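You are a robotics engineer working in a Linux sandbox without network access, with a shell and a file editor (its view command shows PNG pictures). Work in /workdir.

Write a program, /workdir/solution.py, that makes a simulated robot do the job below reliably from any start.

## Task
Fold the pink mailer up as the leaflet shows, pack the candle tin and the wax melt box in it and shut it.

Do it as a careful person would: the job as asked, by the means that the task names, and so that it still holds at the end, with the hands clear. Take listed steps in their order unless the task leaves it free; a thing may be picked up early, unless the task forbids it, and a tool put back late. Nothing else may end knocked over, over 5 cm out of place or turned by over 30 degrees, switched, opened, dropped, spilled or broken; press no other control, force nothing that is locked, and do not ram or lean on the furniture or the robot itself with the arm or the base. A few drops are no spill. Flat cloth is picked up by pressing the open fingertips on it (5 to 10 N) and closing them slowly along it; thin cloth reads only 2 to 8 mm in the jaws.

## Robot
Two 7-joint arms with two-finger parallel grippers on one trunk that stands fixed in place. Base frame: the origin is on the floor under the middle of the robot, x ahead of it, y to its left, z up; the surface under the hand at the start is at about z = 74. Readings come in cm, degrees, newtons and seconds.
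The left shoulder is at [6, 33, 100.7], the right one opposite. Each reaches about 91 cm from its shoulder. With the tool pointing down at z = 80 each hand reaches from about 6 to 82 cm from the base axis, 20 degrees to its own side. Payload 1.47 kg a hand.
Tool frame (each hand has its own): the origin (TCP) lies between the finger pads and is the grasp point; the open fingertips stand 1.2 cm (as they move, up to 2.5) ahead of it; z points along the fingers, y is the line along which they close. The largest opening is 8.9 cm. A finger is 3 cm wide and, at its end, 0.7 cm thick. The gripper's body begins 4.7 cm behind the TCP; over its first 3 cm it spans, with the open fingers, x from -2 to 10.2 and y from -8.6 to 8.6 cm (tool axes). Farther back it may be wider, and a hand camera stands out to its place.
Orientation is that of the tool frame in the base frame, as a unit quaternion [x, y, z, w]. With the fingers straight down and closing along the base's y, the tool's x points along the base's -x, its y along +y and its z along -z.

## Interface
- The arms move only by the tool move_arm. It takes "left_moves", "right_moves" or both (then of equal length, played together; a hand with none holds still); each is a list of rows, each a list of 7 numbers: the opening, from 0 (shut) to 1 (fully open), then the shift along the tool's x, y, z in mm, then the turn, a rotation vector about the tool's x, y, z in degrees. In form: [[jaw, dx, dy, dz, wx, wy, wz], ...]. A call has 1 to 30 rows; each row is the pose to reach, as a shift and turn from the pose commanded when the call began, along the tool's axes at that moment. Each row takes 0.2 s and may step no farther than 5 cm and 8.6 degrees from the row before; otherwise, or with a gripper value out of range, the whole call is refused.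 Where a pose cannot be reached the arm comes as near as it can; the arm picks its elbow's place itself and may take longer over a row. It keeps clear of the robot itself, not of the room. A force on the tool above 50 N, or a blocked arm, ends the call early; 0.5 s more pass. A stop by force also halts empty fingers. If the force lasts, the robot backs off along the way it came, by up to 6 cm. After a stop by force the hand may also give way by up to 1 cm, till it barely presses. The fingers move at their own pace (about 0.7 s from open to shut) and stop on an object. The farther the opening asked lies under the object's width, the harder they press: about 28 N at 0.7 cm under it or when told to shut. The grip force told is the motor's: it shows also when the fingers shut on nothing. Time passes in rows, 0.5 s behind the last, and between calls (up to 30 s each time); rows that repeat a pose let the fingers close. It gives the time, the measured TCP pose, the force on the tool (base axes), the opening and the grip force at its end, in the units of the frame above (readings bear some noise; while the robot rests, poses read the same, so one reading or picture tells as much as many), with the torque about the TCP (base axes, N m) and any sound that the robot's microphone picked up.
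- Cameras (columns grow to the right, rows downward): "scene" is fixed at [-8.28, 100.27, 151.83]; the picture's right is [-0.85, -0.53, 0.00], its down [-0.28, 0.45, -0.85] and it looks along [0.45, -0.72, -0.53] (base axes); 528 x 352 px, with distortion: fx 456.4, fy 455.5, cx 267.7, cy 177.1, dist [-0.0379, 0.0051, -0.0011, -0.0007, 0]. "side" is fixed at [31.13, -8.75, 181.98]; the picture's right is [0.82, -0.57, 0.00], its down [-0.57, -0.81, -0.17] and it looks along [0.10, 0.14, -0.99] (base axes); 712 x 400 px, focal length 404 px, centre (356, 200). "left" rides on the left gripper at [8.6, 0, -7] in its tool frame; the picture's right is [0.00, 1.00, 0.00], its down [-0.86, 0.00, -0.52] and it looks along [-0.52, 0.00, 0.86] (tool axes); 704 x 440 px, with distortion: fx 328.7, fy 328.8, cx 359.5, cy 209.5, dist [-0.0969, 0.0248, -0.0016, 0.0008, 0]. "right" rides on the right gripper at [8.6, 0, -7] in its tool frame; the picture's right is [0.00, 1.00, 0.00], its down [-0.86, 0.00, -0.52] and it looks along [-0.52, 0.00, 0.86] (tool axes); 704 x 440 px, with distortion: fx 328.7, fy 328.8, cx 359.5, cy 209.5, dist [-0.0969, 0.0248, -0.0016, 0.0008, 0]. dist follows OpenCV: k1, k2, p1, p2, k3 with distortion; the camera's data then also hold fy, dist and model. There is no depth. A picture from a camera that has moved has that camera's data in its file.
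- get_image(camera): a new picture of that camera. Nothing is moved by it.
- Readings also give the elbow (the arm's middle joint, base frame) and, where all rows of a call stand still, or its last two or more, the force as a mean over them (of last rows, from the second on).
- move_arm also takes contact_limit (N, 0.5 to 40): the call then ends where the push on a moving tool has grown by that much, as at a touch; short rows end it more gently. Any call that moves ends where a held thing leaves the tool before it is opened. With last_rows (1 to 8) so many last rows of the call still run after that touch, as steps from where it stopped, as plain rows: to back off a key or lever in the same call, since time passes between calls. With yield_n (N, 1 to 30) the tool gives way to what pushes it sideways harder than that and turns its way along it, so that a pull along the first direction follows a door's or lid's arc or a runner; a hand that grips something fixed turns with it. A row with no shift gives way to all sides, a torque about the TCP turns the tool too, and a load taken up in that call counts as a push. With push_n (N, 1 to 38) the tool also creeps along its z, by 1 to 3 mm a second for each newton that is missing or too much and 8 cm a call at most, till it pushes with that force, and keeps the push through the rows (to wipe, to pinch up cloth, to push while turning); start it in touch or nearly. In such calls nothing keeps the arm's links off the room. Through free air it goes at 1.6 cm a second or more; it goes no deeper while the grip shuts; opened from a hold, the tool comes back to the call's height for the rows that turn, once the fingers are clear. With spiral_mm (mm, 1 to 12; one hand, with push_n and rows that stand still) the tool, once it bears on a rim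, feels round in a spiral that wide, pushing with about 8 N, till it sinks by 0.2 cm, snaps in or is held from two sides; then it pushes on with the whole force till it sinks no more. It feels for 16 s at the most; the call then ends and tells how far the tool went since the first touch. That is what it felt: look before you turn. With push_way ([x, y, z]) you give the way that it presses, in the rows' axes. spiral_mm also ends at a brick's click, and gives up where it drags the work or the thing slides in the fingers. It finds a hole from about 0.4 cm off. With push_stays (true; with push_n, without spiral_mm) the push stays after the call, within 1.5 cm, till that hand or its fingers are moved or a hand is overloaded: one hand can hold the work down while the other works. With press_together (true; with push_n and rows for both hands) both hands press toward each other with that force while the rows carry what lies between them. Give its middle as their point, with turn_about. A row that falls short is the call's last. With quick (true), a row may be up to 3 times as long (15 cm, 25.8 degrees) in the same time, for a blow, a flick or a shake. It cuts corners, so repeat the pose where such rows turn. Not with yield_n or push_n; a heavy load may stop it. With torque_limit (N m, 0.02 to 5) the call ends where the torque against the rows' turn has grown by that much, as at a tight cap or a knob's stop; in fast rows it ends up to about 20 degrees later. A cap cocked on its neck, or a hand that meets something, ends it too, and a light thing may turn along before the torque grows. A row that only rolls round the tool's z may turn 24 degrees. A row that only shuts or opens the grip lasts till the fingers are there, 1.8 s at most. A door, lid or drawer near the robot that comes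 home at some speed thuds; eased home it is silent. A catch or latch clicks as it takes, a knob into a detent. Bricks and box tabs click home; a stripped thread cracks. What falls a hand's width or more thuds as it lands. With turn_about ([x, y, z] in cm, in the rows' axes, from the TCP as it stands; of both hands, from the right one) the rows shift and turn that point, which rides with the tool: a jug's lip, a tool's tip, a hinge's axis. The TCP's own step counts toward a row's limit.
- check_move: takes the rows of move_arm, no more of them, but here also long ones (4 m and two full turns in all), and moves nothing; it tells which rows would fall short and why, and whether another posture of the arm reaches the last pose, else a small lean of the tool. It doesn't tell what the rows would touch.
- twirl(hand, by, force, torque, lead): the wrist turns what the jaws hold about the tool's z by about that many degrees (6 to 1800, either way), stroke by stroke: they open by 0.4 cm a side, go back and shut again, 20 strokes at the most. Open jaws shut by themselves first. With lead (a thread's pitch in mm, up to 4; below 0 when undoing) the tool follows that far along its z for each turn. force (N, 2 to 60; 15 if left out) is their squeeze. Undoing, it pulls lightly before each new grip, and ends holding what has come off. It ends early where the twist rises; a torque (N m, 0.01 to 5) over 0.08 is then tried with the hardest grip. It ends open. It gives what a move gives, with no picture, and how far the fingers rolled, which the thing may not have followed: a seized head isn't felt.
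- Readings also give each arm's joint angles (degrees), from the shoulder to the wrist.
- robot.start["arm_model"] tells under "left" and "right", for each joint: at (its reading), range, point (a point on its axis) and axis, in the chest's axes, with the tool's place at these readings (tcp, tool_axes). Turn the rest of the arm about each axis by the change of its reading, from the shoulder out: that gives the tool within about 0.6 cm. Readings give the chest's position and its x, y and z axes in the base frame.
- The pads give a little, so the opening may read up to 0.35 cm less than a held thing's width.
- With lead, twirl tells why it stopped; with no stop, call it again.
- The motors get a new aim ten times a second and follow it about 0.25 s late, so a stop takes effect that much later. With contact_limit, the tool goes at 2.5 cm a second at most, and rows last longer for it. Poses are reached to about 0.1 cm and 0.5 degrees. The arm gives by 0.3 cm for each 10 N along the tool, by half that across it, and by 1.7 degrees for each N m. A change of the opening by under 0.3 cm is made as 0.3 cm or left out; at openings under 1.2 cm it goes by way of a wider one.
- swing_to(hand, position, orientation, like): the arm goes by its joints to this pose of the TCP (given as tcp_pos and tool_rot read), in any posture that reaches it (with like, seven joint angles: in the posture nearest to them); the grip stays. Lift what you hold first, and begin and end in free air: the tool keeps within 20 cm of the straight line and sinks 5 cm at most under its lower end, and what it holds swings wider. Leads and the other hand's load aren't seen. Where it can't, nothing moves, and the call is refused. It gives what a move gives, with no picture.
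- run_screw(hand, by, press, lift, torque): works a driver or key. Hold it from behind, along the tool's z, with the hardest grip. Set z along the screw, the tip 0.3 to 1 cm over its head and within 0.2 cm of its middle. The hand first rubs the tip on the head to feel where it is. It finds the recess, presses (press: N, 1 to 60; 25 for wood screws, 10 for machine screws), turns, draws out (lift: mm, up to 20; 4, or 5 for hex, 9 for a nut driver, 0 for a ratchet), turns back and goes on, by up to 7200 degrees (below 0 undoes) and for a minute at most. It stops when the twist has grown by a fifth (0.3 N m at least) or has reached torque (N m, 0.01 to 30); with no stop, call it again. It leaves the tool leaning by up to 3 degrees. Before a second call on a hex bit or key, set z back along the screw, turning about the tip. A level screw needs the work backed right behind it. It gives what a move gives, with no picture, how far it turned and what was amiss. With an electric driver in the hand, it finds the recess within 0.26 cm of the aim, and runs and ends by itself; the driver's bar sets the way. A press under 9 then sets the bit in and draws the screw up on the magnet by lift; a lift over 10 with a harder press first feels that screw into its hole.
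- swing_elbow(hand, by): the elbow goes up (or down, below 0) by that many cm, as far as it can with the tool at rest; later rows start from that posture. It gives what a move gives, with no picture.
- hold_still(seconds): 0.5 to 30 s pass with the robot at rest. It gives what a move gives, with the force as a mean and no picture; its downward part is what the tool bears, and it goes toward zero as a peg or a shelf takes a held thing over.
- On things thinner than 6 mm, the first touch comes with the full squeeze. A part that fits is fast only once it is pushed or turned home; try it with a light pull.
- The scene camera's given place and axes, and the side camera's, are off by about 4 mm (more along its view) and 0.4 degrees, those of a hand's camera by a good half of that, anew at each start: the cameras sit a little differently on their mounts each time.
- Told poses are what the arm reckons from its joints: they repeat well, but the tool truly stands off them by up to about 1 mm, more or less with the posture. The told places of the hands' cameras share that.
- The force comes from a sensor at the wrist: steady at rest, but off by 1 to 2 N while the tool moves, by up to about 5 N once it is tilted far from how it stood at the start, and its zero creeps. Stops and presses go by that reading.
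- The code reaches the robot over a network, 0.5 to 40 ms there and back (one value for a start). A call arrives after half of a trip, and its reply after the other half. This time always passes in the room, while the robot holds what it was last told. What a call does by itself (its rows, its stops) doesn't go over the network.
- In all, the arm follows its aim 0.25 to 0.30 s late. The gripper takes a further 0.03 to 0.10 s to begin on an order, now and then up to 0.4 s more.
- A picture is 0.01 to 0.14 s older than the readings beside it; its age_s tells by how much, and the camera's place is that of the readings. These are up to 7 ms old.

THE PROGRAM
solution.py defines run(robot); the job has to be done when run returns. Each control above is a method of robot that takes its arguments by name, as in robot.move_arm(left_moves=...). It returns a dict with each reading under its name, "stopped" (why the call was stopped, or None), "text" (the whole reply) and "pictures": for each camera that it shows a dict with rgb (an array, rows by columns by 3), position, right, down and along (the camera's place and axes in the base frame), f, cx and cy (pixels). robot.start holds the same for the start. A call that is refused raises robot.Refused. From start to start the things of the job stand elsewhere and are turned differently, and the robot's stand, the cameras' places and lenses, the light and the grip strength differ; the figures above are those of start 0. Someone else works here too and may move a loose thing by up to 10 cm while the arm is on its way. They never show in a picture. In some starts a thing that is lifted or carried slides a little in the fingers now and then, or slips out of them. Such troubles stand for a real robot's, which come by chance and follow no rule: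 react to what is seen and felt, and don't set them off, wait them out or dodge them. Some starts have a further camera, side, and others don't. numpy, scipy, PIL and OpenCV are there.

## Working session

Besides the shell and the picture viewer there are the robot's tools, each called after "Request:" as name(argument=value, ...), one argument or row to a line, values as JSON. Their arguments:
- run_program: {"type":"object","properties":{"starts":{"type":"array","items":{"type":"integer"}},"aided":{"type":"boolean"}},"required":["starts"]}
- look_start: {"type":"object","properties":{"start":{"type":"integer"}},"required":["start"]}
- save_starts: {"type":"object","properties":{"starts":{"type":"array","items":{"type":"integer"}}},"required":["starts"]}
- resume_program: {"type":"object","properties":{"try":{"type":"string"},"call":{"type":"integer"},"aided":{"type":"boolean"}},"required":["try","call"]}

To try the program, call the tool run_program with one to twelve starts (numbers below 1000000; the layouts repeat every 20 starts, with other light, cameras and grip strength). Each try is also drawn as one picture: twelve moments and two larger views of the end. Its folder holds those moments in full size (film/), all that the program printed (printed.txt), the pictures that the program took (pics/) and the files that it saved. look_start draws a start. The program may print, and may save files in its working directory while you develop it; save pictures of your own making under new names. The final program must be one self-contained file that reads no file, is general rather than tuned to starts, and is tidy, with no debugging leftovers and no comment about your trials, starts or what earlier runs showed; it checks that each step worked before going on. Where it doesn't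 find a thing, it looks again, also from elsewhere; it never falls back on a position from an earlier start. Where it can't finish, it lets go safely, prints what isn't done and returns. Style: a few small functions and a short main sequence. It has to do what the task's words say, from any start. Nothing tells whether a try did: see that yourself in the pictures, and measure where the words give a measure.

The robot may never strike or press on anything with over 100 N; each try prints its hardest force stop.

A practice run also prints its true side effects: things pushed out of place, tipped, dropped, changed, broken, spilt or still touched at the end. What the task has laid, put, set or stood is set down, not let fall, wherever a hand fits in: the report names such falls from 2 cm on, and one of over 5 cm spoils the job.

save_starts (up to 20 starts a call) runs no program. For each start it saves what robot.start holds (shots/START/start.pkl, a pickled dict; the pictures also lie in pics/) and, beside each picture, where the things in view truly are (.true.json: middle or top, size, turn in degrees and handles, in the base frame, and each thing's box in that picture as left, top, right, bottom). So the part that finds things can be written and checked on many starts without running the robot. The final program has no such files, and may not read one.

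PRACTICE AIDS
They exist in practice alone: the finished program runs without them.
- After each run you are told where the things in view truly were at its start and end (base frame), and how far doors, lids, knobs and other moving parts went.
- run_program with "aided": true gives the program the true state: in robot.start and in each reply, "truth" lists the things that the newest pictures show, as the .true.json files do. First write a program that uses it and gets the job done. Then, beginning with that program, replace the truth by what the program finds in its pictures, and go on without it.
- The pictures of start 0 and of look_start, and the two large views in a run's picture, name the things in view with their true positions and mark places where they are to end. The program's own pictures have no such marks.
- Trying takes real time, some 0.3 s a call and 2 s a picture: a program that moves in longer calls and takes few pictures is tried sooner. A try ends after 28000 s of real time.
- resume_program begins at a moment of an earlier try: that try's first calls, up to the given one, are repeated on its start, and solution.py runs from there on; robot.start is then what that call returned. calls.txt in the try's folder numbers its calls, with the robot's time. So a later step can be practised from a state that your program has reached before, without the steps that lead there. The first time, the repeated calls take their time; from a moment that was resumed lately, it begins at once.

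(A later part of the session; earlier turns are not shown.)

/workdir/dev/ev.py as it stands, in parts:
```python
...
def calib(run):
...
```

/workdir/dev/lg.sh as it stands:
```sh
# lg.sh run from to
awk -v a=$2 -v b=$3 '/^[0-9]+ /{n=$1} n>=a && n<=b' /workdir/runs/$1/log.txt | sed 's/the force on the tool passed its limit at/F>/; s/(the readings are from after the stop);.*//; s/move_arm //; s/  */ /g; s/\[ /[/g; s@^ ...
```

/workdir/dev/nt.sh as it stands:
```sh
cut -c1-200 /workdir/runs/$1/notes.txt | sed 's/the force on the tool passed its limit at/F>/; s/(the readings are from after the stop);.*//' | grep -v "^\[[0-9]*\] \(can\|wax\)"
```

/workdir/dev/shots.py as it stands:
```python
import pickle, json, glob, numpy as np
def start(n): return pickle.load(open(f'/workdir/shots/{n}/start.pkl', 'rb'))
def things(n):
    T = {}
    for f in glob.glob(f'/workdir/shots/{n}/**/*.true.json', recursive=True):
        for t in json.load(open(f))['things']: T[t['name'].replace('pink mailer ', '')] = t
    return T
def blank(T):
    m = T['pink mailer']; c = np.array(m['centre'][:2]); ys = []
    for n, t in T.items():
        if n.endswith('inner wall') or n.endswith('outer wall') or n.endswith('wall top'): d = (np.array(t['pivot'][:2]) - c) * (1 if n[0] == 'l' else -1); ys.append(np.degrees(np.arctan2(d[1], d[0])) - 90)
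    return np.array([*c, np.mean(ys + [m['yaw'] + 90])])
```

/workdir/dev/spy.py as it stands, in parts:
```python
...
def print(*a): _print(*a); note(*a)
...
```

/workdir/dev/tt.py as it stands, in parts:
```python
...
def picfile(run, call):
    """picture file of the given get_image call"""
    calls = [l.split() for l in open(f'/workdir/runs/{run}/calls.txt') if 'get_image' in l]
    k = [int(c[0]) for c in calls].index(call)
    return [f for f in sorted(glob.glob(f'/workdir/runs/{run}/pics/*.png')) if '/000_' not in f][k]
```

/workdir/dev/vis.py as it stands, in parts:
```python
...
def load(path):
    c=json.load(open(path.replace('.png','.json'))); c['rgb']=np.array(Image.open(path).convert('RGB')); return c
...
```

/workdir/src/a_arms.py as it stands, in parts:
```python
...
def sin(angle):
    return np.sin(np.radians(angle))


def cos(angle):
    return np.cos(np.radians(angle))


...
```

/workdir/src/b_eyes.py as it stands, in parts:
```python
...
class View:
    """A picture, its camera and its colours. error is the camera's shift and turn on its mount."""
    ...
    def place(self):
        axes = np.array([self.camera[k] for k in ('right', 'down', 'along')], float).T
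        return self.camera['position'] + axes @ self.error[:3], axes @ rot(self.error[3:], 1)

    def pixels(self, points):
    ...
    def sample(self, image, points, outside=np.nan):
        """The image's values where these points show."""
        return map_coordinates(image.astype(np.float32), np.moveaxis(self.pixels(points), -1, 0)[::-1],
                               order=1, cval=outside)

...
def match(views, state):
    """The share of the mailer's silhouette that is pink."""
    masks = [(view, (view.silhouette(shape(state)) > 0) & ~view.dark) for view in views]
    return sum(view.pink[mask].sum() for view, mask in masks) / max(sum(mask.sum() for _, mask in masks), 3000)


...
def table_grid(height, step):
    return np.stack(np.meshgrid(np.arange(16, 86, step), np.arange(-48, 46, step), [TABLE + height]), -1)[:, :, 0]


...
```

View /workdir/v/a.png

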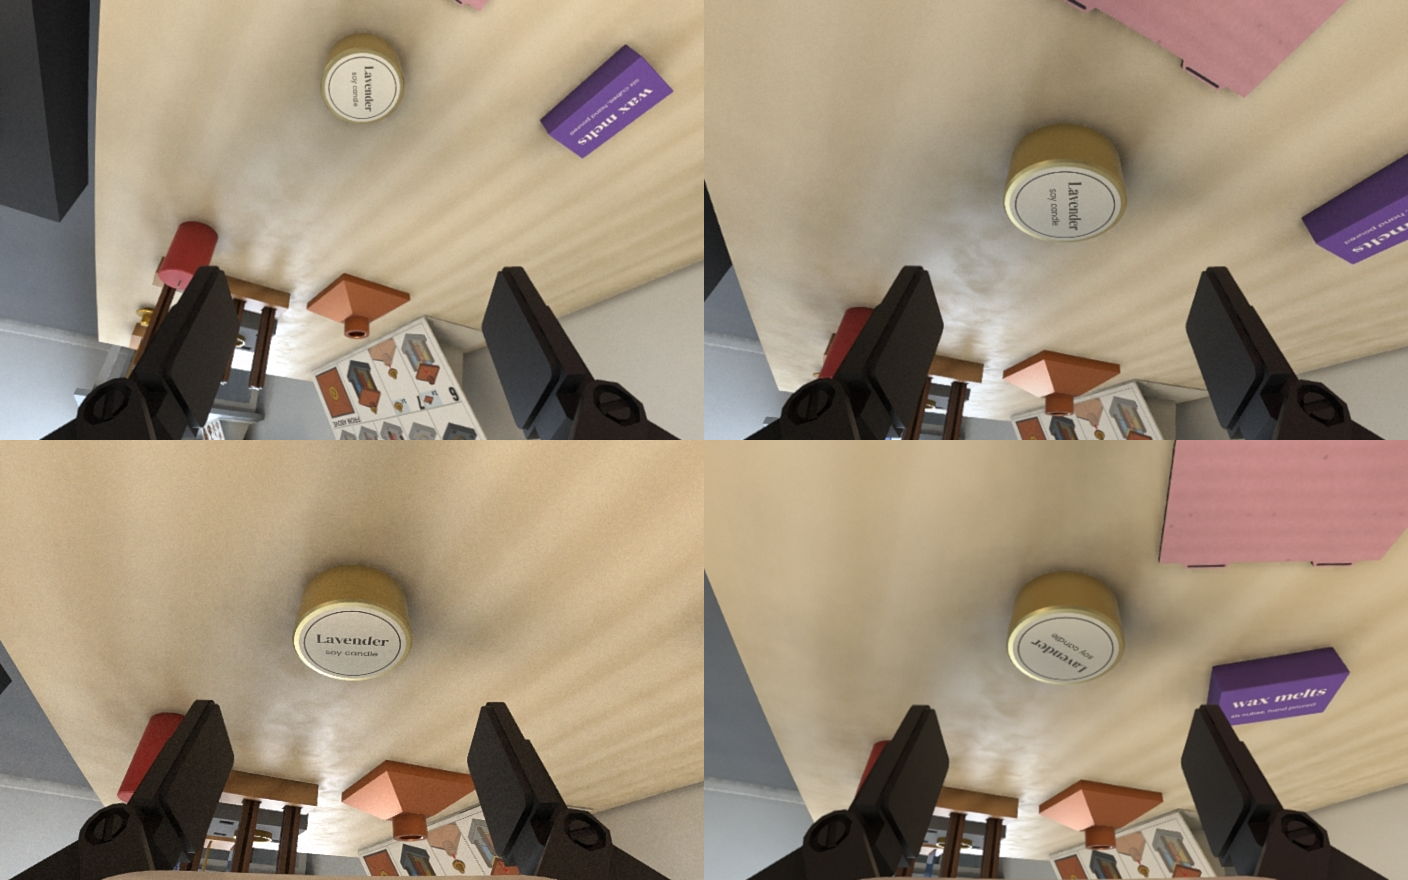

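```bash
cd /workdir && cat > /tmp/m.py <<'E'
import sys; sys.path.insert(0,'/workdir/dev')
from ev import *
for r,c,p in (('064_start8',20,(36.3,-13.2)),('064_start8',22,(36.3,-13.2)),('064_start9',22,(43.9,-16.3)),('064_start17',22,(46.8,-12.0))):
    e,_,_=calib(r)
    v=View(vis.load(picfile(r,c)),e['right'])
    ring=np.array([(cos(a), sin(a), 0) for a in range(0, 360, 20)])
    c0=np.array([*p,76.6])
    print(r,c)
    b=v.sample(v.gold,c0+1.75*ring)
    for rad in (2.3,2.45,2.6,2.7,2.85): print(rad,np.round(v.sample(v.gold,c0+rad*ring)-b,1))
E
python3 /tmp/m.py; cat dev/tt.py; cat dev/tv.py | head -60
```

```text
064_start8 20
2.3 [ 0.1  0.1  0.   0.1  0.1  0.1  0.1  0.1  0.1  0.   0.1  0.   0.1  0.1  0.1  0.1 -0.   0.1]
2.45 [0.5 0.5 0.6 0.8 0.8 0.8 0.8 0.8 0.7 0.6 0.6 0.4 0.4 0.3 0.3 0.3 0.2 0.4]
2.6 [0.9 1.  1.  1.2 1.2 1.2 1.1 1.  1.  0.8 0.9 0.8 0.8 0.6 0.7 0.7 0.6 0.7]
2.7 [0.7 0.8 0.8 1.1 1.3 1.3 1.3 1.2 1.  0.8 0.8 0.7 0.7 0.6 0.7 0.6 0.5 0.6]
2.85 [0.5 0.5 0.6 0.9 1.3 1.4 1.5 1.5 1.3 0.8 0.6 0.5 0.5 0.5 0.6 0.5 0.4 0.4]
064_start8 22
2.3 [ 0.2  0.   0.   0.   0.1  0.2  0.3  0.2  0.1  0.  -0.  -0.   0.1  0.1  0.2  0.2 -0.   0.2]
2.45 [ 0.2  0.3  0.6  0.8  0.9  0.9  0.8  0.6  0.3  0.1 -0.  -0.1 -0.   0.   0.1  0.1 -0.1  0.1]
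2.6 [ 0.6  0.9  1.   1.1  1.2  1.3  1.2  0.7  0.7  0.6  0.3  0.  -0.1  0.   0.2  0.3  0.1  0.5]
2.7 [0.5 0.6 0.7 1.  1.3 1.4 1.4 1.  1.  1.  0.5 0.3 0.1 0.1 0.2 0.3 0.2 0.5]
2.85 [0.3 0.4 0.4 0.6 1.5 1.6 1.7 1.7 1.5 0.6 0.3 0.1 0.2 0.1 0.2 0.2 0.  0.3]
064_start9 22
2.3 [ 0.1  0.1  0.2  0.3  0.3  0.2  0.1  0.  -0.  -0.1  0.   0.2  0.2  0.2  0.2  0.2  0.1  0.1]
2.45 [ 0.5  0.6  0.7  0.7  0.7  0.5  0.3  0.2  0.1 -0.1 -0.  -0.  -0.1 -0.1 -0.   0.1  0.1  0.2]
2.6 [ 0.6  0.8  0.9  1.2  1.2  1.2  1.   0.5  0.4 -0.  -0.1 -0.3 -0.4 -0.4 -0.2 -0.   0.2  0.4]
2.7 [ 0.3  0.5  0.6  1.2  1.4  1.4  1.3  0.8  0.9  0.7  0.3 -0.  -0.3 -0.4 -0.2  0.   0.2  0.3]
2.85 [0.2 0.3 0.5 0.9 1.5 1.6 1.6 1.6 1.2 0.4 0.3 0.3 0.3 0.  0.1 0.2 0.2 0.2]
064_start17 22
2.3 [ 0.2  0.1  0.   0.   0.   0.1  0.1  0.1  0.  -0.   0.  -0.  -0.  -0.1  0.   0.1  0.2  0.2]
2.45 [ 0.6  0.7  0.6  0.4  0.2  0.1  0.1  0.1  0.  -0.1 -0.1 -0.2 -0.2 -0.1  0.   0.2  0.3  0.5]
2.6 [ 0.4  0.7  1.   0.9  0.9  0.7  0.5  0.3  0.1 -0.   0.1  0.1  0.1  0.1  0.1  0.1  0.2  0.3]
2.7 [0.3 0.4 0.7 1.1 1.  0.9 0.7 0.4 0.4 0.6 0.5 0.2 0.2 0.2 0.  0.1 0.2 0.3]
2.85 [0.3 0.4 0.5 0.8 1.4 1.4 1.2 0.7 1.2 0.4 0.2 0.1 0.2 0.1 0.  0.1 0.2 0.3]
import sys; sys.path.insert(0,'/workdir/dev')
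from tv import *
import glob, re
def picfile(run, call):
    """picture file of the given get_image call"""
    calls = [l.split() for l in open(f'/workdir/runs/{run}/calls.txt') if 'get_image' in l]
    k = [int(c[0]) for c in calls].index(call)
    return [f for f in sorted(glob.glob(f'/workdir/runs/{run}/pics/*.png')) if '/000_' not in f][k]
import sys, time; sys.path.insert(0, '/workdir/dev')
from shots import start, things
import shots, vis
exec(open('/workdir/src/a_arms.py').read() + open('/workdir/src/b_eyes.py').read())
np.set_printoptions(precision=2, suppress=True, linewidth=160)
def overlay(v, state):
    im = v.camera['rgb'].copy(); m = v.silhouette(shape(state))
    im[v.pink] = (im[v.pink] * 0.7 + np.array([70, 0, 30])).astype(np.uint8)
    cv2.drawContours(im, cv2.findContours(m, cv2.RETR_LIST, cv2.CHAIN_APPROX_NONE)[0], -1, (0, 255, 255), 1)
    return im
```

```bash
cd /workdir && nproc && cat > /tmp/ds.py <<'E'
import sys; sys.path.insert(0,'/workdir/dev')
from ev import *
import glob, re
# dataset of (run, call, floor, truth)
D=[]
for d in sorted(glob.glob('/workdir/runs/056_*')+glob.glob('/workdir/runs/064_*')):
    run=d.split('/')[-1]; seen=set()
    calls=[int(l.split()[0]) for l in open(d+'/calls.txt') if 'get_image' in l]
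    for l in open(d+'/notes.txt'):
        m=re.match(r'\[(\d+)\] can .*?\[([-\d.]+), ([-\d.]+), ([-\d.]+)\]',l)
        if not m: continue
        c=int(m.group(1)); t=tuple(float(m.group(k)) for k in (2,3,4))
        cs=calls[:6] if c<=13 else [c]
        for c in cs:
            if c not in calls: continue
            f=picfile(run,c); p=vis.load(f)
            key=(t,tuple(np.round(np.array(p['position'])/1.5)))
            if key in seen: continue
            seen.add(key); D.append((run,c,f,t))
print(len(D))
pickle.dump(D,open('/tmp/ds.pkl','wb'))
ERR={r:calib(r)[0] for r in sorted({d[0] for d in D})}
pickle.dump(ERR,open('/tmp/err.pkl','wb'))
E
time python3 /tmp/ds.py
```

```text
2
271
real	0m44.112s
user	0m42.997s
sys	0m0.677s
```

```bash
cd /workdir && cat > /tmp/ds2.py <<'E'
import sys; sys.path.insert(0,'/workdir/dev')
from ev import *
D=pickle.load(open('/tmp/ds.pkl','rb')); ERR=pickle.load(open('/tmp/err.pkl','rb'))
ring = np.array([(cos(a), sin(a), 0) for a in range(0, 360, 20)])
def job(d):
    run,c,f,t=d
    h='left' if 'left' in f else 'right'
    view=View(vis.load(f),ERR[run][h]); floor=t[2]-75.3
    gold = np.where(view.purple | view.dark, np.nan, view.gold)
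    grid = table_grid(floor + 2.6, 0.35)
    near = np.linalg.norm(grid - view.place()[0], axis=-1) < 58
    grid = grid[near & (view.sample(view.red - view.pink, grid, 0) > np.log(70))]
    S={r:view.sample(gold, grid[:,None,:]+r*ring) for r in (1.0,1.75,2.7,3.4)}
    st=np.nan_to_num(S[2.7]-S[1.75])
    keep=np.clip(st,-0.5,0.6).mean(1)>0.12
    dist=np.linalg.norm(grid[:,:2]-t[:2],axis=1)
    keep|=dist<0.6
    px=view.pixels(np.array([t[0],t[1],t[2]+1.3])+2.7*ring)
    vis_=(px.min(0)>2).all() and px[:,0].max()<702 and px[:,1].max()<438 and np.linalg.norm(np.array(t)-view.place()[0])<57
    return dict(d=d,vis=vis_,dist=dist[keep],S={r:s[keep] for r,s in S.items()},grid=grid[keep],hid=np.isnan(view.sample(gold,np.array([t[0],t[1],t[2]+1.3])+2.5*ring)).mean(),eye=view.place()[0])
R=Pool(2).map(job,D)
pickle.dump(R,open('/tmp/R.pkl','wb'))
E
time python3 /tmp/ds2.py; cat > /tmp/ds3.py <<'E'
import pickle, numpy as np
R=pickle.load(open('/tmp/R.pkl','rb'))
def old(S,*a):
    s=np.sort(np.nan_to_num(S[2.7]-S[1.75]),1); return s[:,2]*(s[:,11]<1.3)
def mean(S,*a):
    s=np.sort(np.nan_to_num(S[2.7]-S[1.75]),1); return np.clip(s,-0.5,0.6).mean(1)*(s[:,11]<1.3)
def mean0(S,*a):
    s=np.sort(np.nan_to_num(S[2.7]-S[1.75]),1); return np.clip(s,0,0.6).mean(1)*(s[:,11]<1.3)
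def even(S,*a):
    s=np.sort(np.nan_to_num(S[2.7]-S[1.75]),1); return (np.clip(s,0,0.6).mean(1)-np.nan_to_num(S[1.75].std(1),nan=1))*(s[:,11]<1.3)
def even2(S,*a):
    s=np.sort(np.nan_to_num(S[2.7]-S[1.75]),1); return (np.clip(s,0,0.6).mean(1)-np.nan_to_num(S[1.75].std(1),nan=1))
def even3(S,*a):
    s=np.nan_to_num(S[2.7]-S[1.75]); return (np.clip(s,0,0.7).mean(1)-0.7*np.nan_to_num(S[1.75].std(1),nan=1))
for fn in (old,mean,mean0,even,even2,even3):
    T=[];Fa=[]
    for r in R:
        if not len(r['dist']): continue
        s=fn(r['S'])
        if r['vis'] and r['hid']<0.1 and (r['dist']<0.6).any(): T.append((s[r['dist']<0.6].max(),r['d'][0][-7:],r['d'][1]))
        m=r['dist']>2
        if m.any(): Fa.append((s[m].max(),r['d'][0][-7:],r['d'][1],tuple(np.round(r['grid'][m][s[m].argmax()][:2]).astype(int).tolist())))
    T.sort();Fa.sort(reverse=True)
    print(fn.__name__,len(T),'\n  true ',' '.join(f'{a:.2f}:{b}/{c}' for a,b,c in T[:14]),'\n  false',' '.join(f'{a:.2f}:{b}/{c}{p}' for a,b,c,p in Fa[:8]))
E
python3 /tmp/ds3.py
```

```text
old 169 
  true  0.03:start18/276 0.06:start18/12 0.07:start16/231 0.12:_start9/22 0.15:_start9/51 0.15:start17/49 0.16:start19/22 0.16:start17/51 0.17:start17/22 0.19:_start8/22 0.21:_start1/12 0.21:_start1/12 0.21:_start8/51 0.23:start18/241 
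  false 0.13:_start5/16(51, -41) 0.13:start15/214(66, -41) 0.12:_start1/29(85, -31) 0.11:_start9/51(50, -34) 0.11:_start0/23(51, -46) 0.11:_start4/16(46, -40) 0.11:_start9/22(50, -34) 0.11:_start0/16(51, -46)
mean 169 
  true  0.27:start18/12 0.34:start16/231 0.36:start19/22 0.37:start17/49 0.38:start18/276 0.39:start17/22 0.39:_start9/22 0.40:_start1/12 0.40:_start1/12 0.40:start17/51 0.40:_start9/51 0.43:_start8/51 0.43:start12/12 0.43:_start8/22 
  false 0.40:start15/3(52, -43) 0.40:start12/19(39, -43) 0.39:start12/21(51, -32) 0.39:start18/257(83, -43) 0.38:start18/239(83, -43) 0.37:_start6/228(38, -37) 0.37:_start1/229(41, -28) 0.37:_start2/238(39, -37)
mean0 169 
  true  0.28:start18/12 0.36:start16/231 0.37:start17/49 0.38:start18/276 0.39:start17/22 0.39:_start9/22 0.39:start19/22 0.40:_start1/12 0.40:_start1/12 0.40:start17/51 0.40:_start9/51 0.43:_start8/51 0.43:start12/12 0.43:_start8/22 
  false 0.42:start15/3(52, -43) 0.41:start12/19(39, -43) 0.39:start12/21(51, -32) 0.39:start18/257(83, -43) 0.39:start18/239(83, -43) 0.38:_start6/228(38, -37) 0.38:_start2/238(39, -37) 0.38:_start1/227(83, -43)
even 169 
  true  0.20:start18/276 0.26:start18/12 0.33:start16/231 0.33:start19/22 0.34:start17/49 0.35:_start9/51 0.35:_start9/22 0.36:start17/22 0.37:_start1/12 0.37:start17/51 0.38:_start1/12 0.38:start11/286 0.38:_start8/51 0.38:_start8/22 
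  false 0.34:start15/16(51, -46) 0.31:start12/19(39, -43) 0.30:_start1/23(71, -33) 0.30:_start6/23(71, -38) 0.30:start12/28(71, -38) 0.29:start15/23(70, -40) 0.28:start18/280(55, -31) 0.27:_start1/29(74, 0)
even2 169 
  true  0.20:start18/276 0.26:start18/12 0.33:start16/231 0.33:start19/22 0.34:start17/49 0.35:_start9/51 0.35:_start9/22 0.36:start17/22 0.37:_start1/12 0.37:start17/51 0.38:_start1/12 0.38:start11/286 0.38:_start8/51 0.38:_start8/22 
  false 0.34:start15/16(51, -46) 0.31:start12/19(39, -43) 0.30:_start1/23(71, -33) 0.30:_start6/23(71, -38) 0.30:start12/28(71, -38) 0.29:start15/23(70, -40) 0.28:_start8/51(49, -40) 0.28:start18/280(55, -31)
even3 169 
  true  0.28:start18/276 0.29:start18/12 0.37:start17/49 0.38:start19/22 0.38:start16/231 0.40:_start9/22 0.40:start17/22 0.40:start17/51 0.40:_start9/51 0.41:_start1/12 0.41:_start1/12 0.42:_start8/51 0.43:start14/248 0.44:start12/12 
  false 0.40:start15/16(51, -46) 0.39:start12/19(39, -43) 0.36:start15/23(70, -40) 0.34:_start8/51(49, -40) 0.34:start12/28(71, -38) 0.34:_start9/22(55, -35) 0.34:start12/21(52, -33) 0.34:start18/280(55, -31)
real	0m20.555s
user	0m33.191s
sys	0m5.082s
```

```bash
cd /workdir && cat > /tmp/m.py <<'E'
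import sys; sys.path.insert(0,'/workdir/dev')
from ev import *
ims=[vis.load(picfile(r,c))['rgb'] for r,c in (('064_start18',276),('064_start18',12),('064_start16',231),('064_start18',241))]
im=np.vstack([np.hstack(ims[:2]),np.hstack(ims[2:])])
cv2.imwrite('/workdir/v/a.png',im[...,::-1])
E
python3 /tmp/m.py; grep -n "can\|Setb" runs/064_start18/notes.txt | cut -c1-120
```

```text
1:[12] can [46.3, 1.1, 75.3] -3.0 e(0.00,-0.05)
4:[20] can [46.3, 1.1, 75.3] -3.0 e(-0.05,0.05)
5:[22] can [46.3, 1.1, 75.3] -3.0 e(0.00,0.00)
6:[29] can [57.4, -11.9, 75.3] 26.0 e(-0.10,0.10)
32:[229] Setback: stopped in row 6 (left hand): the force on the tool passed its limit at 61 N (the readings are from af
35:[239] can [57.4, -11.9, 75.3] 26.0 e(0.00,0.05)
36:[241] can unseen None [57.4, -11.9, 75.3]
37:[244] can [57.4, -11.9, 75.3] 26.0 e(0.00,0.00)
38:[248] can [57.4, -11.9, 75.3] 26.0 e(0.00,0.10)
39:[250] can unseen None [57.4, -11.9, 75.3]
40:[253] can [57.4, -11.9, 75.3] 26.0 e(0.05,-0.05)
41:[257] can [57.4, -11.9, 75.3] 26.0 e(0.10,0.10)
42:[259] can unseen None [57.4, -11.9, 75.3]
43:[262] can [57.4, -11.9, 75.3] 26.0 e(0.00,-0.05)
44:[266] can [57.4, -11.9, 75.3] 26.0 e(0.10,0.10)
45:[268] can unseen None [57.4, -11.9, 75.3]
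46:[268] Setback: the candle tin is not where it was seen
48:[276] can unseen None [57.4, -11.9, 75.3]
49:[278] can unseen None [57.4, -11.9, 75.3]
50:[280] can unseen None [57.4, -11.9, 75.3]
51:[282] can [57.4, -11.9, 75.3] 26.0 e(0.00,-0.05)
52:[286] can [57.4, -11.9, 75.3] 26.0 e(0.00,0.05)
53:[288] can unseen None [57.4, -11.9, 75.3]
54:[291] can [57.4, -11.9, 75.3] 26.0 e(0.00,-0.05)
55:[295] can [57.4, -11.9, 75.3] 26.0 e(0.10,0.05)
56:[297] can unseen None [57.4, -11.9, 75.3]
57:[300] can [57.4, -11.9, 75.3] 26.0 e(-0.05,-0.05)
58:[304] can [57.4, -11.9, 75.3] 26.0 e(0.10,0.10)
59:[306] can unseen None [57.4, -11.9, 75.3]
60:[309] can [57.4, -11.9, 75.3] 26.0 e(-0.15,-0.05)
61:[313] can [57.4, -11.9, 75.3] 26.0 e(0.00,0.10)
62:[315] can unseen None [57.4, -11.9, 75.3]
63:[315] Setback: the candle tin is not where it was seen
65:[323] can unseen None [57.4, -11.9, 75.3]
66:[325] can unseen None [57.4, -11.9, 75.3]
67:[327] can unseen None [57.4, -11.9, 75.3]
68:[329] can [57.4, -11.9, 75.3] 26.0 e(0.00,-0.05)
69:[333] can [57.4, -11.9, 75.3] 26.0 e(0.10,0.10)
70:[335] can unseen None [57.4, -11.9, 75.3]
71:[338] can [57.4, -11.9, 75.3] 26.0 e(0.00,0.00)
72:[342] can [57.4, -11.9, 75.3] 26.0 e(0.10,0.10)
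73:[344] can unseen None [57.4, -11.9, 75.3]
74:[347] can [57.4, -11.9, 75.3] 26.0 e(0.05,-0.05)
75:[351] can [57.4, -11.9, 75.3] 26.0 e(0.05,0.10)
76:[353] can [57.4, -11.9, 75.3] 26.0 e(-0.05,-0.05)
78:[367] can [43.7, 12.7, 75.6] 94.0 e(0.15,-0.05)
80:[376] can [43.7, 17.7, 75.6] 94.0 e(0.00,-0.05)
```

View /workdir/v/a.png

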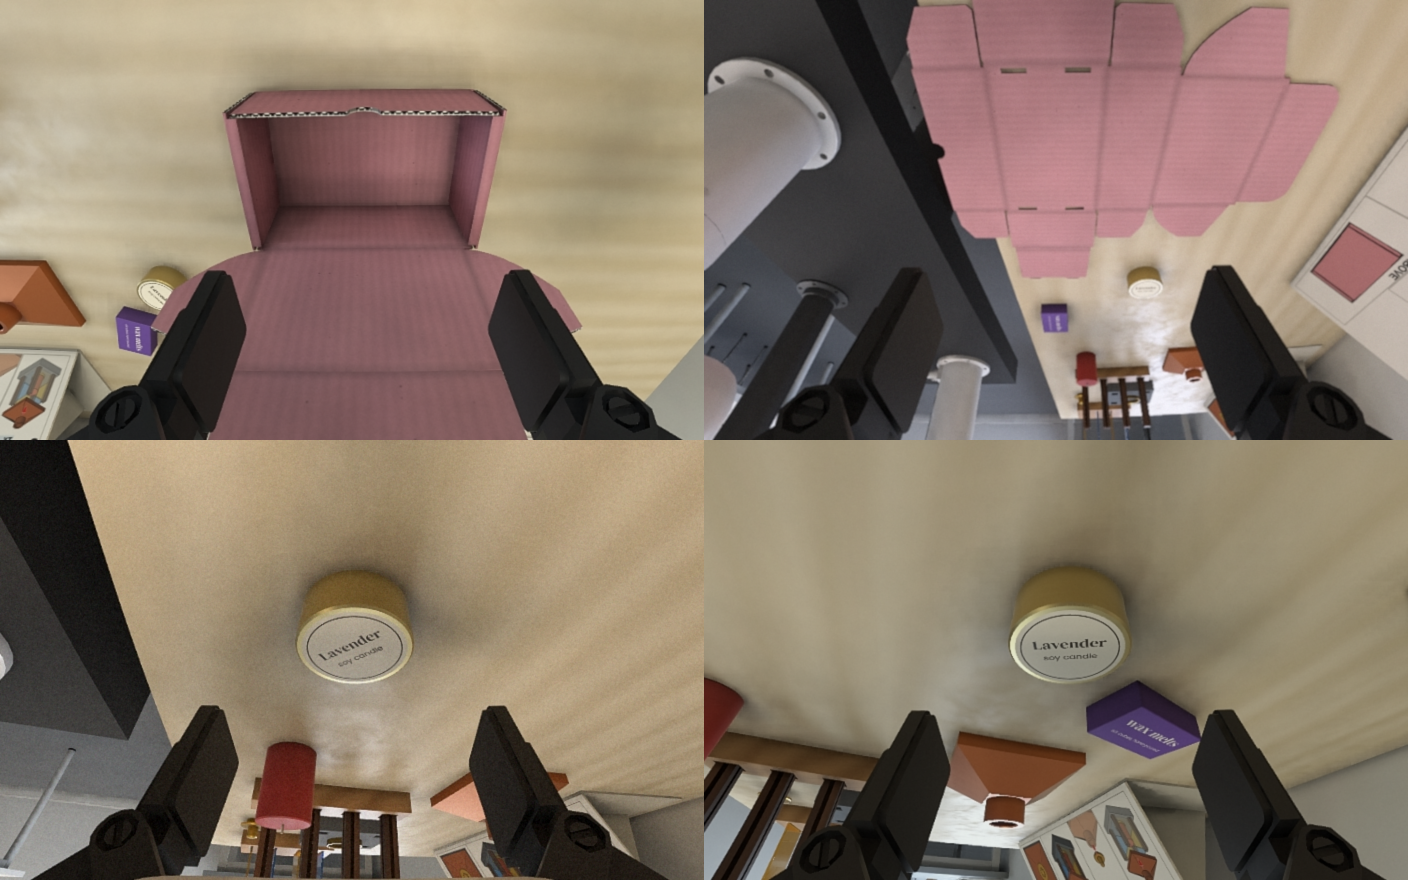

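```bash
cd /workdir && cat >> /tmp/ds3.py <<'E'
print()
def mk(idx,cap,k,w):
    def fn(S):
        s=np.sort(np.nan_to_num(S[2.7]-S[1.75]),1)
        return (np.minimum(s[:,idx],cap).mean(1)-k*np.nan_to_num(S[1.75].std(1),nan=1))*(s[:,11]<1.3)
    fn.__name__=f'{idx} {cap} {k}'
    return fn
for fn in [mk(i,c,k,0) for i in (slice(2,3),slice(1,6),slice(2,9),slice(1,12),slice(0,18)) for c in (0.8,) for k in (0,0.5,1,2)]:
    T=[];Fa=[]
    for r in R:
        if not len(r['dist']): continue
        s=fn(r['S'])
        if r['vis'] and r['hid']<0.1 and (r['dist']<0.6).any(): T.append(s[r['dist']<0.6].max())
        m=r['dist']>2
        if m.any(): Fa.append(s[m].max())
    T.sort();Fa.sort(reverse=True)
    print(fn.__name__,'T',np.round(T[:24:2],2),'F',np.round(Fa[:3],2), 'missed at +0.1:',sum(np.array(T)<Fa[0]+0.1))
E
python3 /tmp/ds3.py | tail -20
```

```text
slice(2, 3, None) 0.8 0 T [0.03 0.07 0.15 0.16 0.17 0.21 0.21 0.23 0.24 0.25 0.27 0.3 ] F [0.13 0.13 0.12] missed at +0.1: 14
slice(2, 3, None) 0.8 0.5 T [-0.05  0.05  0.11  0.14  0.16  0.17  0.19  0.2   0.21  0.22  0.22  0.25] F [0.06 0.06 0.05] missed at +0.1: 10
slice(2, 3, None) 0.8 1 T [-0.14  0.04  0.08  0.12  0.12  0.14  0.14  0.18  0.18  0.19  0.2   0.21] F [0.03 0.02 0.02] missed at +0.1: 10
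slice(2, 3, None) 0.8 2 T [-0.32 -0.01  0.    0.03  0.04  0.08  0.1   0.12  0.13  0.14  0.16  0.16] F [ 0. -0. -0.] missed at +0.1: 13
slice(1, 6, None) 0.8 0 T [0.07 0.12 0.17 0.2  0.21 0.22 0.22 0.24 0.26 0.3  0.3  0.31] F [0.15 0.14 0.13] missed at +0.1: 16
slice(1, 6, None) 0.8 0.5 T [0.03 0.06 0.16 0.17 0.18 0.19 0.21 0.22 0.23 0.26 0.27 0.28] F [0.09 0.08 0.07] missed at +0.1: 11
slice(1, 6, None) 0.8 1 T [-0.07  0.05  0.14  0.15  0.16  0.17  0.19  0.2   0.21  0.23  0.24  0.26] F [0.06 0.06 0.04] missed at +0.1: 10
slice(1, 6, None) 0.8 2 T [-0.25  0.03  0.07  0.11  0.12  0.12  0.14  0.16  0.17  0.18  0.18  0.19] F [0.02 0.01 0.01] missed at +0.1: 8
slice(2, 9, None) 0.8 0 T [0.08 0.24 0.25 0.26 0.27 0.28 0.3  0.31 0.36 0.36 0.38 0.41] F [0.33 0.27 0.26] missed at +0.1: 24
slice(2, 9, None) 0.8 0.5 T [0.07 0.17 0.23 0.24 0.25 0.26 0.28 0.29 0.33 0.34 0.35 0.36] F [0.24 0.23 0.22] missed at +0.1: 18
slice(2, 9, None) 0.8 1 T [0.06 0.15 0.22 0.23 0.23 0.24 0.26 0.28 0.3  0.31 0.32 0.34] F [0.21 0.2  0.18] missed at +0.1: 18
slice(2, 9, None) 0.8 2 T [-0.12  0.12  0.17  0.19  0.2   0.21  0.22  0.24  0.25  0.25  0.26  0.27] F [0.16 0.14 0.11] missed at +0.1: 19
slice(1, 12, None) 0.8 0 T [0.12 0.3  0.31 0.31 0.31 0.33 0.38 0.4  0.42 0.45 0.46 0.48] F [0.42 0.38 0.37] missed at +0.1: 29
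slice(1, 12, None) 0.8 0.5 T [0.11 0.24 0.27 0.29 0.3  0.31 0.36 0.37 0.4  0.41 0.43 0.44] F [0.34 0.31 0.3 ] missed at +0.1: 23
slice(1, 12, None) 0.8 1 T [0.1  0.22 0.26 0.27 0.28 0.3  0.34 0.34 0.37 0.38 0.4  0.41] F [0.29 0.29 0.24] missed at +0.1: 20
slice(1, 12, None) 0.8 2 T [-0.07  0.19  0.23  0.24  0.26  0.27  0.28  0.29  0.3   0.33  0.34  0.35] F [0.26 0.2  0.19] missed at +0.1: 23
slice(0, 18, None) 0.8 0 T [0.32 0.43 0.44 0.45 0.45 0.46 0.49 0.51 0.54 0.55 0.55 0.56] F [0.52 0.5  0.49] missed at +0.1: 34
slice(0, 18, None) 0.8 0.5 T [0.31 0.39 0.42 0.42 0.43 0.44 0.46 0.49 0.5  0.51 0.52 0.53] F [0.45 0.44 0.42] missed at +0.1: 26
slice(0, 18, None) 0.8 1 T [0.24 0.38 0.4  0.41 0.41 0.42 0.44 0.46 0.47 0.49 0.49 0.5 ] F [0.43 0.4  0.39] missed at +0.1: 29
slice(0, 18, None) 0.8 2 T [0.06 0.35 0.36 0.37 0.38 0.39 0.39 0.4  0.41 0.42 0.44 0.44] F [0.4  0.34 0.31] missed at +0.1: 32
```

```bash
cd /workdir && for s in 1 3 11 12 13 14 16 18; do echo "--- $s"; sh dev/nt.sh 064_start$s | grep -v "^\[[0-9]*\] (" | cut -c1-150; done
```

```text
--- 1
[12] == 0 done t=21 edge 24.90
[50] == 1 done t=90 
[83] == 2 done t=167 
[106] == 3 done t=222 
[146] == 4 done t=335 
[185] == 5 done t=454 
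[203] lock heard: click, click
[217] lock heard: click, click | stopped in row 6 (left hand): F> 67 N 
[217] Setback: stopped in row 6 (left hand): F> 67 N 
[223] == 6 done t=554 
[276] == 7 done t=675 
[307] == 8 done t=768 
[320] == 9 done t=805 
[320] The mailer is folded, packed and shut.
--- 3
[12] == 0 done t=17 edge 20.00
[50] == 1 done t=87 
[83] == 2 done t=162 
[107] == 3 done t=219 
[162] == 4 done t=370 
[202] == 5 done t=492 
[221] lock heard: click, click
[235] lock heard: click, click | stopped in row 6 (left hand): F> 73 N 
[235] Setback: stopped in row 6 (left hand): F> 73 N 
[241] == 6 done t=592 
[294] == 7 done t=712 
[325] == 8 done t=804 
[338] == 9 done t=842 
[338] The mailer is folded, packed and shut.
--- 11
[12] == 0 done t=21 edge 19.90
[50] == 1 done t=91 
[83] == 2 done t=169 
[107] == 3 done t=226 
[162] == 4 done t=378 
[202] == 5 done t=499 
[228] lock heard: click, click
[242] lock heard: click, click | stopped in row 5 (left hand): F> 61 N 
[242] Setback: stopped in row 5 (left hand): F> 61 N 
[248] == 6 done t=610 
[312] == 7 done t=744 
[343] == 8 done t=839 
[356] == 9 done t=876 
[356] The mailer is folded, packed and shut.
--- 12
[12] == 0 done t=21 edge 24.90
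[49] == 1 done t=91 
[82] == 2 done t=168 
[105] == 3 done t=223 
[157] == 4 done t=369 
[196] == 5 done t=489 
[214] lock heard: click, click
[228] lock heard: click, click
[235] == 6 done t=590 
[288] == 7 done t=712 
[320] == 8 done t=805 
[333] == 9 done t=842 
[333] The mailer is folded, packed and shut.
--- 13
[12] == 0 done t=16 edge 19.80
[49] == 1 done t=81 
[82] == 2 done t=158 
[87] prise stopped in row 6 (left hand): F> 50 N 
[87] Setback: stopped in row 6 (left hand): F> 50 N 
[117] == 3 done t=234 
[181] == 4 done t=406 
[221] == 5 done t=528 
[244] lock heard: click, click
[258] lock heard: click, click | stopped in row 4 (left hand): F> 59 N 
[258] Setback: stopped in row 4 (left hand): F> 59 N 
[264] == 6 done t=636 
[317] == 7 done t=756 
[349] == 8 done t=850 
[363] == 9 done t=890 
[363] The mailer is folded, packed and shut.
--- 14
[12] == 0 done t=21 edge 24.85
[33] == 1 done t=59 
[66] == 2 done t=138 
[85] Setback: the edge slipped off the pad
[102] == 3 done t=222 
[108] Setback: the edge slipped off the pad
[119] Setback: the edge slipped off the pad
[165] == 4 done t=391 
[204] == 5 done t=510 
[221] lock heard: click, click
[236] lock heard: click, click | stopped in row 6 (left hand): F> 60 N 
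[236] Setback: stopped in row 6 (left hand): F> 60 N 
[242] == 6 done t=610 
[295] == 7 done t=731 
[327] == 8 done t=825 
[340] == 9 done t=862 
[340] The mailer is folded, packed and shut.
--- 16
[12] == 0 done t=16 edge 19.95
[34] == 1 done t=62 
[67] == 2 done t=137 
[92] == 3 done t=195 
[147] == 4 done t=347 
[187] == 5 done t=469 
[205] lock heard: click, click
[219] lock heard: click, click | stopped in row 5 (left hand): F> 74 N 
[219] Setback: stopped in row 5 (left hand): F> 74 N 
[225] == 6 done t=569 
[258] Setback: the candle tin is not where it was seen
[306] Setback: the candle tin is not where it was seen
[354] Setback: the candle tin is not where it was seen
[402] Setback: the candle tin is not where it was seen
[450] Setback: the candle tin is not where it was seen
[498] Setback: the candle tin is not where it was seen
[546] Setback: the candle tin is not where it was seen
[559] Stopping: a step failed again and again. Not done: packing, the wings and the tuck flap, shutting the lid.
--- 18
[12] == 0 done t=21 edge 24.95
[50] == 1 done t=90 
[83] == 2 done t=169 
[106] == 3 done t=223 
[158] == 4 done t=373 
[197] == 5 done t=493 
[215] lock heard: click, click
[229] lock heard: click, click | stopped in row 6 (left hand): F> 61 N 
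[229] Setback: stopped in row 6 (left hand): F> 61 N 
[235] == 6 done t=594 
[268] Setback: the candle tin is not where it was seen
[315] Setback: the candle tin is not where it was seen
[400] == 7 done t=862 
[431] == 8 done t=956 
[444] == 9 done t=992 
[444] The mailer is folded, packed and shut.
```

```bash
cd /workdir && sh dev/lg.sh 064_start3 215 235; echo; sh dev/lg.sh 064_start16 216 219; echo; sh dev/lg.sh 064_start12 225 230;  echo; sh dev/lg.sh 064_start13 83 88; sh dev/lg.sh 064_start13 237 245
```

```text
215 fold_side_walls/roll t=526.8 
 l p=[41.48 21.52 81.48] F=[-2.4 1.2 14.2] o=1.9 g=0.1 q=[-1 -3 17 149 12 32 96]
 r p=[40.99 3.24 79.61] F=[-0.2 1.4 12.5] o=1.19 g=9.4 q=[168 -37 -114 127 -78 49 -74]
216 fold_side_walls/lock t=528.9 
 l p=[41.49 21.52 81.48] F=[-2.48 1.27 14.14] o=1.9 g=0.2 q=[-1 -3 17 149 12 32 96]
 r p=[41.01 3.12 78.28] F=[0.13 -0.85 8.69] o=0.95 g=5.1 q=[168 -41 -114 127 -83 52 -72]
217 fold_side_walls/lock t=531.1 
 l p=[41.48 21.52 81.48] F=[-2.12 1.61 13.64] o=1.9 g=0.0 q=[-1 -3 17 150 12 32 96]
 r p=[40.97 3.14 77.99] F=[-3.2 -9.04 29.64] o=0.92 g=5.2 q=[168 -42 -114 127 -82 52 -72]
218 fold_side_walls/lock t=532.4 
 l p=[41.48 21.52 81.48] F=[-2.1 1.5 13.5] o=1.9 g=0.2 q=[-1 -3 17 150 12 32 96]
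 r p=[40.96 3.14 77.95] F=[-1.5 -5.7 35.6] o=0.95 g=5.2 q=[166 -45 -112 126 -84 54 -72]
219 fold_side_walls/lock t=533.6 
 l p=[41.48 21.52 81.48] F=[-1.9 1.6 13.7] o=1.9 g=0.1 q=[-1 -3 17 150 12 32 96]
 r p=[40.97 3.13 77.92] F=[0.3 -3.5 38.6] o=0.99 g=5.3 q=[166 -45 -112 126 -84 54 -72]
220 fold_side_walls/lock t=534.5 
 l p=[41.48 21.52 81.48] F=[-2. 1.6 13.4] o=1.9 g=0.1 q=[-1 -3 17 150 12 32 96]
 r p=[40.96 3.13 77.9 ] F=[0.2 -2.6 41.9] o=0.99 g=6.3 q=[166 -45 -112 126 -84 54 -72]
221 fold_side_walls/lock t=535.5 heard: click, click
 l p=[41.48 21.52 81.48] F=[-2.4 1.2 13.7] o=1.9 g=0.0 q=[-1 -3 17 150 12 32 96]
 r p=[40.94 3.12 77.71] F=[1.9 3.3 37.8] o=0.95 g=5.0 q=[166 -45 -112 126 -84 54 -72]
[221] lock heard: click, click
222 fold_side_walls/lock t=537.2 
 l p=[41.49 21.52 81.48] F=[-2.94 1.44 14.13] o=1.9 g=0.0 q=[-1 -3 17 150 12 32 96]
 r p=[40.93 3.13 77.91] F=[0.87 0.29 0.12] o=2.75 g=0.2 q=[166 -45 -111 126 -84 54 -72]
223 look/withdraw t=540.4 
 l p=[39.47 31.83 100.01] F=[-0.79 0.92 0.67] o=8.84 g=0.0 q=[-6 -27 1 137 13 72 80]
 r p=[39.42 -8.09 100.01] F=[0.15 -0.53 0.07] o=8.87 g=0.1 q=[116 -53 -64 128 -42 74 -81]
224 face/swing t=545.0 
 r p=[39.42 -8.1 99.98] F=[0.6 0. 0. ] o=8.87 g=0.0 q=[33 -16 -1 130 11 60 117]
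[226] (41.3,12.1,1.1) e(0.1,0.1,-0.4) LFE=87/82 LBE=87/92 ROW=90/89
227 face/swing t=550.8 
 l p=[39.13 32.18 100.03] F=[-0.2 0.9 0.3] o=8.84 g=0.1 q=[25 -32 -26 138 -2 70 -147]
228 face/swing t=556.2 
 r p=[39.62 -7.82 100. ] F=[0.5 -0.1 0. ] o=8.87 g=0.2 q=[33 -15 -1 130 12 60 -124]
229 fold_side_walls/clamp t=560.2 
 r p=[41.45 3.24 79.82] F=[0.61 0.08 -0.12] o=0.95 g=13.3 q=[41 18 7 128 -29 27 -108]
230 fold_side_walls/lift t=566.8 
 l p=[41.77 24.39 84.2 ] F=[0.5 1.9 2.1] o=6.39 g=0.6 q=[81 -62 -90 148 -41 45 -153]
231 fold_side_walls/lift t=568.0 
 l p=[41.81 21.78 83.51] F=[0.8 1.5 2.1] o=6.39 g=0.0 q=[86 -61 -92 149 -42 40 -150]
232 fold_side_walls/lift t=570.1 
 l p=[41.83 20.26 82.33] F=[-0.6 1.5 2.6] o=4.22 g=0.3 q=[97 -42 -88 147 -45 41 -134]
233 fold_side_walls/roll t=573.5 
 l p=[40.99 21.14 79.25] F=[-1.8 2.6 11.2] o=0.99 g=7.9 q=[88 -6 -78 157 -78 10 -94]
234 fold_side_walls/lock t=575.7 
 l p=[40.97 21.16 78.16] F=[0.76 1.88 14.23] o=0.92 g=4.1 q=[86 5 -77 158 -73 -1 -96]
235 fold_side_walls/lock t=577.3 heard: click, click | stopped in row 6 (left hand): F> 73 N 
 l p=[40.62 21.19 77.76] F=[-0.27 1.92 48.17] o=0.95 g=4.8 q=[81 4 -71 158 -70 0 -99]
[235] lock heard: click, click | stopped in row 6 (left hand): F> 73 N 
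[235] Setback: stopped in row 6 (left hand): F> 73 N 

216 fold_side_walls/lift t=548.0 
 l p=[41.57 20.31 82.32] F=[0.1 -0.6 1.4] o=4.08 g=0.2 q=[96 -42 -88 148 -45 41 -134]
217 fold_side_walls/roll t=551.4 
 l p=[40.69 21.18 79.2 ] F=[-0.8 1.1 7.7] o=1.0 g=9.0 q=[85 -6 -75 158 -79 10 -93]
218 fold_side_walls/lock t=553.5 
 l p=[40.65 21.25 78.08] F=[1.56 -1.31 17.22] o=0.92 g=4.6 q=[84 3 -75 158 -77 1 -92]
219 fold_side_walls/lock t=554.9 heard: click, click | stopped in row 5 (left hand): F> 74 N 
 l p=[40.04 21.28 77.66] F=[-0.1 -1.4 13.1] o=0.96 g=6.0 q=[78 2 -68 159 -69 3 -99]
 r p=[40.92 3.28 80.03] F=[-2.7 1.1 1.4] o=0.96 g=15.0 q=[42 17 7 129 -29 27 -108]
[219] lock heard: click, click | stopped in row 5 (left hand): F> 74 N 
[219] Setback: stopped in row 5 (left hand): F> 74 N 

225 fold_side_walls/lift t=566.0 
 l p=[41.55 20.14 82.35] F=[-1. 1.5 2.2] o=4.2 g=0.1 q=[97 -42 -88 148 -46 41 -134]
226 fold_side_walls/roll t=569.4 
 l p=[40.71 21.08 79.23] F=[-0.7 2.5 9.7] o=0.96 g=10.2 q=[88 -7 -77 158 -79 11 -93]
227 fold_side_walls/lock t=571.5 
 l p=[40.81 21.1 78.23] F=[-0.77 2.07 16.5 ] o=0.92 g=9.8 q=[88 5 -79 157 -76 0 -93]
228 fold_side_walls/lock t=573.5 heard: click, click
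 l p=[40.81 21.09 77.86] F=[0.83 -1.27 38.56] o=0.96 g=10.1 q=[83 7 -74 157 -77 -2 -91]
[228] lock heard: click, click
229 fold_side_walls/lock t=575.2 
 l p=[40.81 21.19 78.08] F=[-0.08 0.66 0.23] o=2.72 g=0.0 q=[86 4 -76 158 -74 0 -95]
230 fold_side_walls t=576.4 
 r p=[41.03 3.05 79.79] F=[0.03 0.29 0.38] o=2.68 g=0.0 q=[42 17 6 129 -30 27 -107]

83 face/swing t=160.9 
 l p=[38.55 32.03 99.97] F=[-0.5 0.3 0.3] o=8.89 g=0.0 q=[-4 -27 -2 137 11 74 -19]
84 loosen_inner_walls/prise t=164.1 
 l p=[39.37 31.82 76.71] F=[0.1 0.14 -0.06] o=7.13 g=0.0 q=[-3 0 4 157 4 23 -17]
85 prise/feel t=165.8 stopped in row 6 (left hand): touch
 l p=[39.38 31.82 76.01] F=[-0.4 0.4 1.3] o=7.13 g=0.3 q=[-3 2 4 157 4 22 -17]
86 loosen_inner_walls/prise t=166.9 
 l p=[39.41 31.84 75.9 ] F=[-5.25 0.18 11.26] o=7.28 g=3.9 q=[-3 2 4 156 5 22 -18]
87 loosen_inner_walls/prise t=168.5 stopped in row 6 (left hand): F> 50 N 
 l p=[39.5 31.76 76.3 ] F=[-2.2 0.5 4.8] o=5.87 g=1.6 q=[-3 2 4 156 6 23 -19]
[87] prise stopped in row 6 (left hand): F> 50 N 
[87] Setback: stopped in row 6 (left hand): F> 50 N 
88 loosen_inner_walls/let_go t=169.7 
 l p=[39.51 31.75 76.71] F=[-0.15 0.1 0.07] o=5.81 g=0.1 q=[-3 1 4 156 5 23 -18]
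 r p=[35.1 -7.99 100.46] F=[-0.28 -0.01 -0.16] o=8.89 g=0.1 q=[34 -23 1 136 12 61 120]
237 fold_side_walls/lock t=570.2 
 l p=[41.28 21.6 81.47] F=[-2.95 0.82 15.45] o=1.85 g=0.0 q=[-1 -4 17 150 13 32 95]
 r p=[40.67 3.09 78.08] F=[-2.17 -6.97 34.51] o=0.92 g=12.0 q=[168 -42 -114 127 -83 52 -71]
238 fold_side_walls/lock t=571.4 
 l p=[41.28 21.6 81.47] F=[-2.8 0.8 15.4] o=1.85 g=0.1 q=[-1 -4 17 150 13 32 95]
 r p=[40.67 3.09 78.05] F=[0. -2.1 37. ] o=0.97 g=12.4 q=[166 -45 -111 127 -85 55 -71]
239 fold_side_walls/lock t=572.4 
 l p=[41.28 21.6 81.47] F=[-2.7 0.5 15.3] o=1.85 g=0.0 q=[-1 -4 17 150 13 32 95]
 r p=[40.64 3.11 78. ] F=[-0.6 -4.1 41.7] o=0.97 g=11.8 q=[166 -45 -111 127 -85 55 -71]
240 fold_side_walls/lock t=573.3 
 l p=[41.28 21.6 81.47] F=[-2.7 0.7 15.4] o=1.85 g=0.1 q=[-1 -4 17 150 13 32 95]
 r p=[40.64 3.11 77.99] F=[0.4 -1.9 42.6] o=0.97 g=12.5 q=[166 -45 -111 127 -85 55 -71]
241 fold_side_walls/lock t=574.3 
 l p=[41.28 21.6 81.47] F=[-2.8 0.8 15.2] o=1.85 g=0.0 q=[-1 -4 17 150 13 32 95]
 r p=[40.64 3.1 77.98] F=[0.1 -0.3 42.3] o=0.97 g=11.7 q=[166 -45 -111 127 -85 55 -71]
242 fold_side_walls/lock t=576.4 
 l p=[41.29 21.56 81.45] F=[-3.28 -0.5 15.95] o=1.85 g=0.1 q=[-1 -4 17 150 13 32 95]
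 r p=[40.62 3.06 77.98] F=[4.23 11.12 14.7 ] o=0.97 g=12.0 q=[166 -45 -111 127 -85 55 -71]
243 fold_side_walls/lock t=578.6 
 l p=[41.29 21.56 81.45] F=[-2.1 0.04 14.78] o=1.85 g=0.2 q=[-1 -4 17 150 13 32 95]
 r p=[40.63 3.07 77.96] F=[-2.96 -8.39 42.01] o=0.92 g=12.3 q=[166 -45 -111 127 -85 55 -71]
244 fold_side_walls/lock t=579.7 heard: click, click
 l p=[41.3 21.57 81.45] F=[-2.4 -0.1 15.1] o=1.85 g=0.1 q=[-1 -4 17 150 13 32 95]
 r p=[40.65 3.05 77.8 ] F=[0.2 -0.5 37. ] o=0.97 g=12.6 q=[166 -45 -111 127 -85 55 -71]
[244] lock heard: click, click
245 fold_side_walls/lock t=581.3 
 l p=[41.3 21.56 81.45] F=[-1.85 0.03 14.67] o=1.85 g=0.2 q=[-1 -4 17 150 13 32 95]
 r p=[40.6 3.04 77.98] F=[0.33 0.16 0.29] o=2.68 g=0.0 q=[165 -45 -111 127 -85 55 -71]
```

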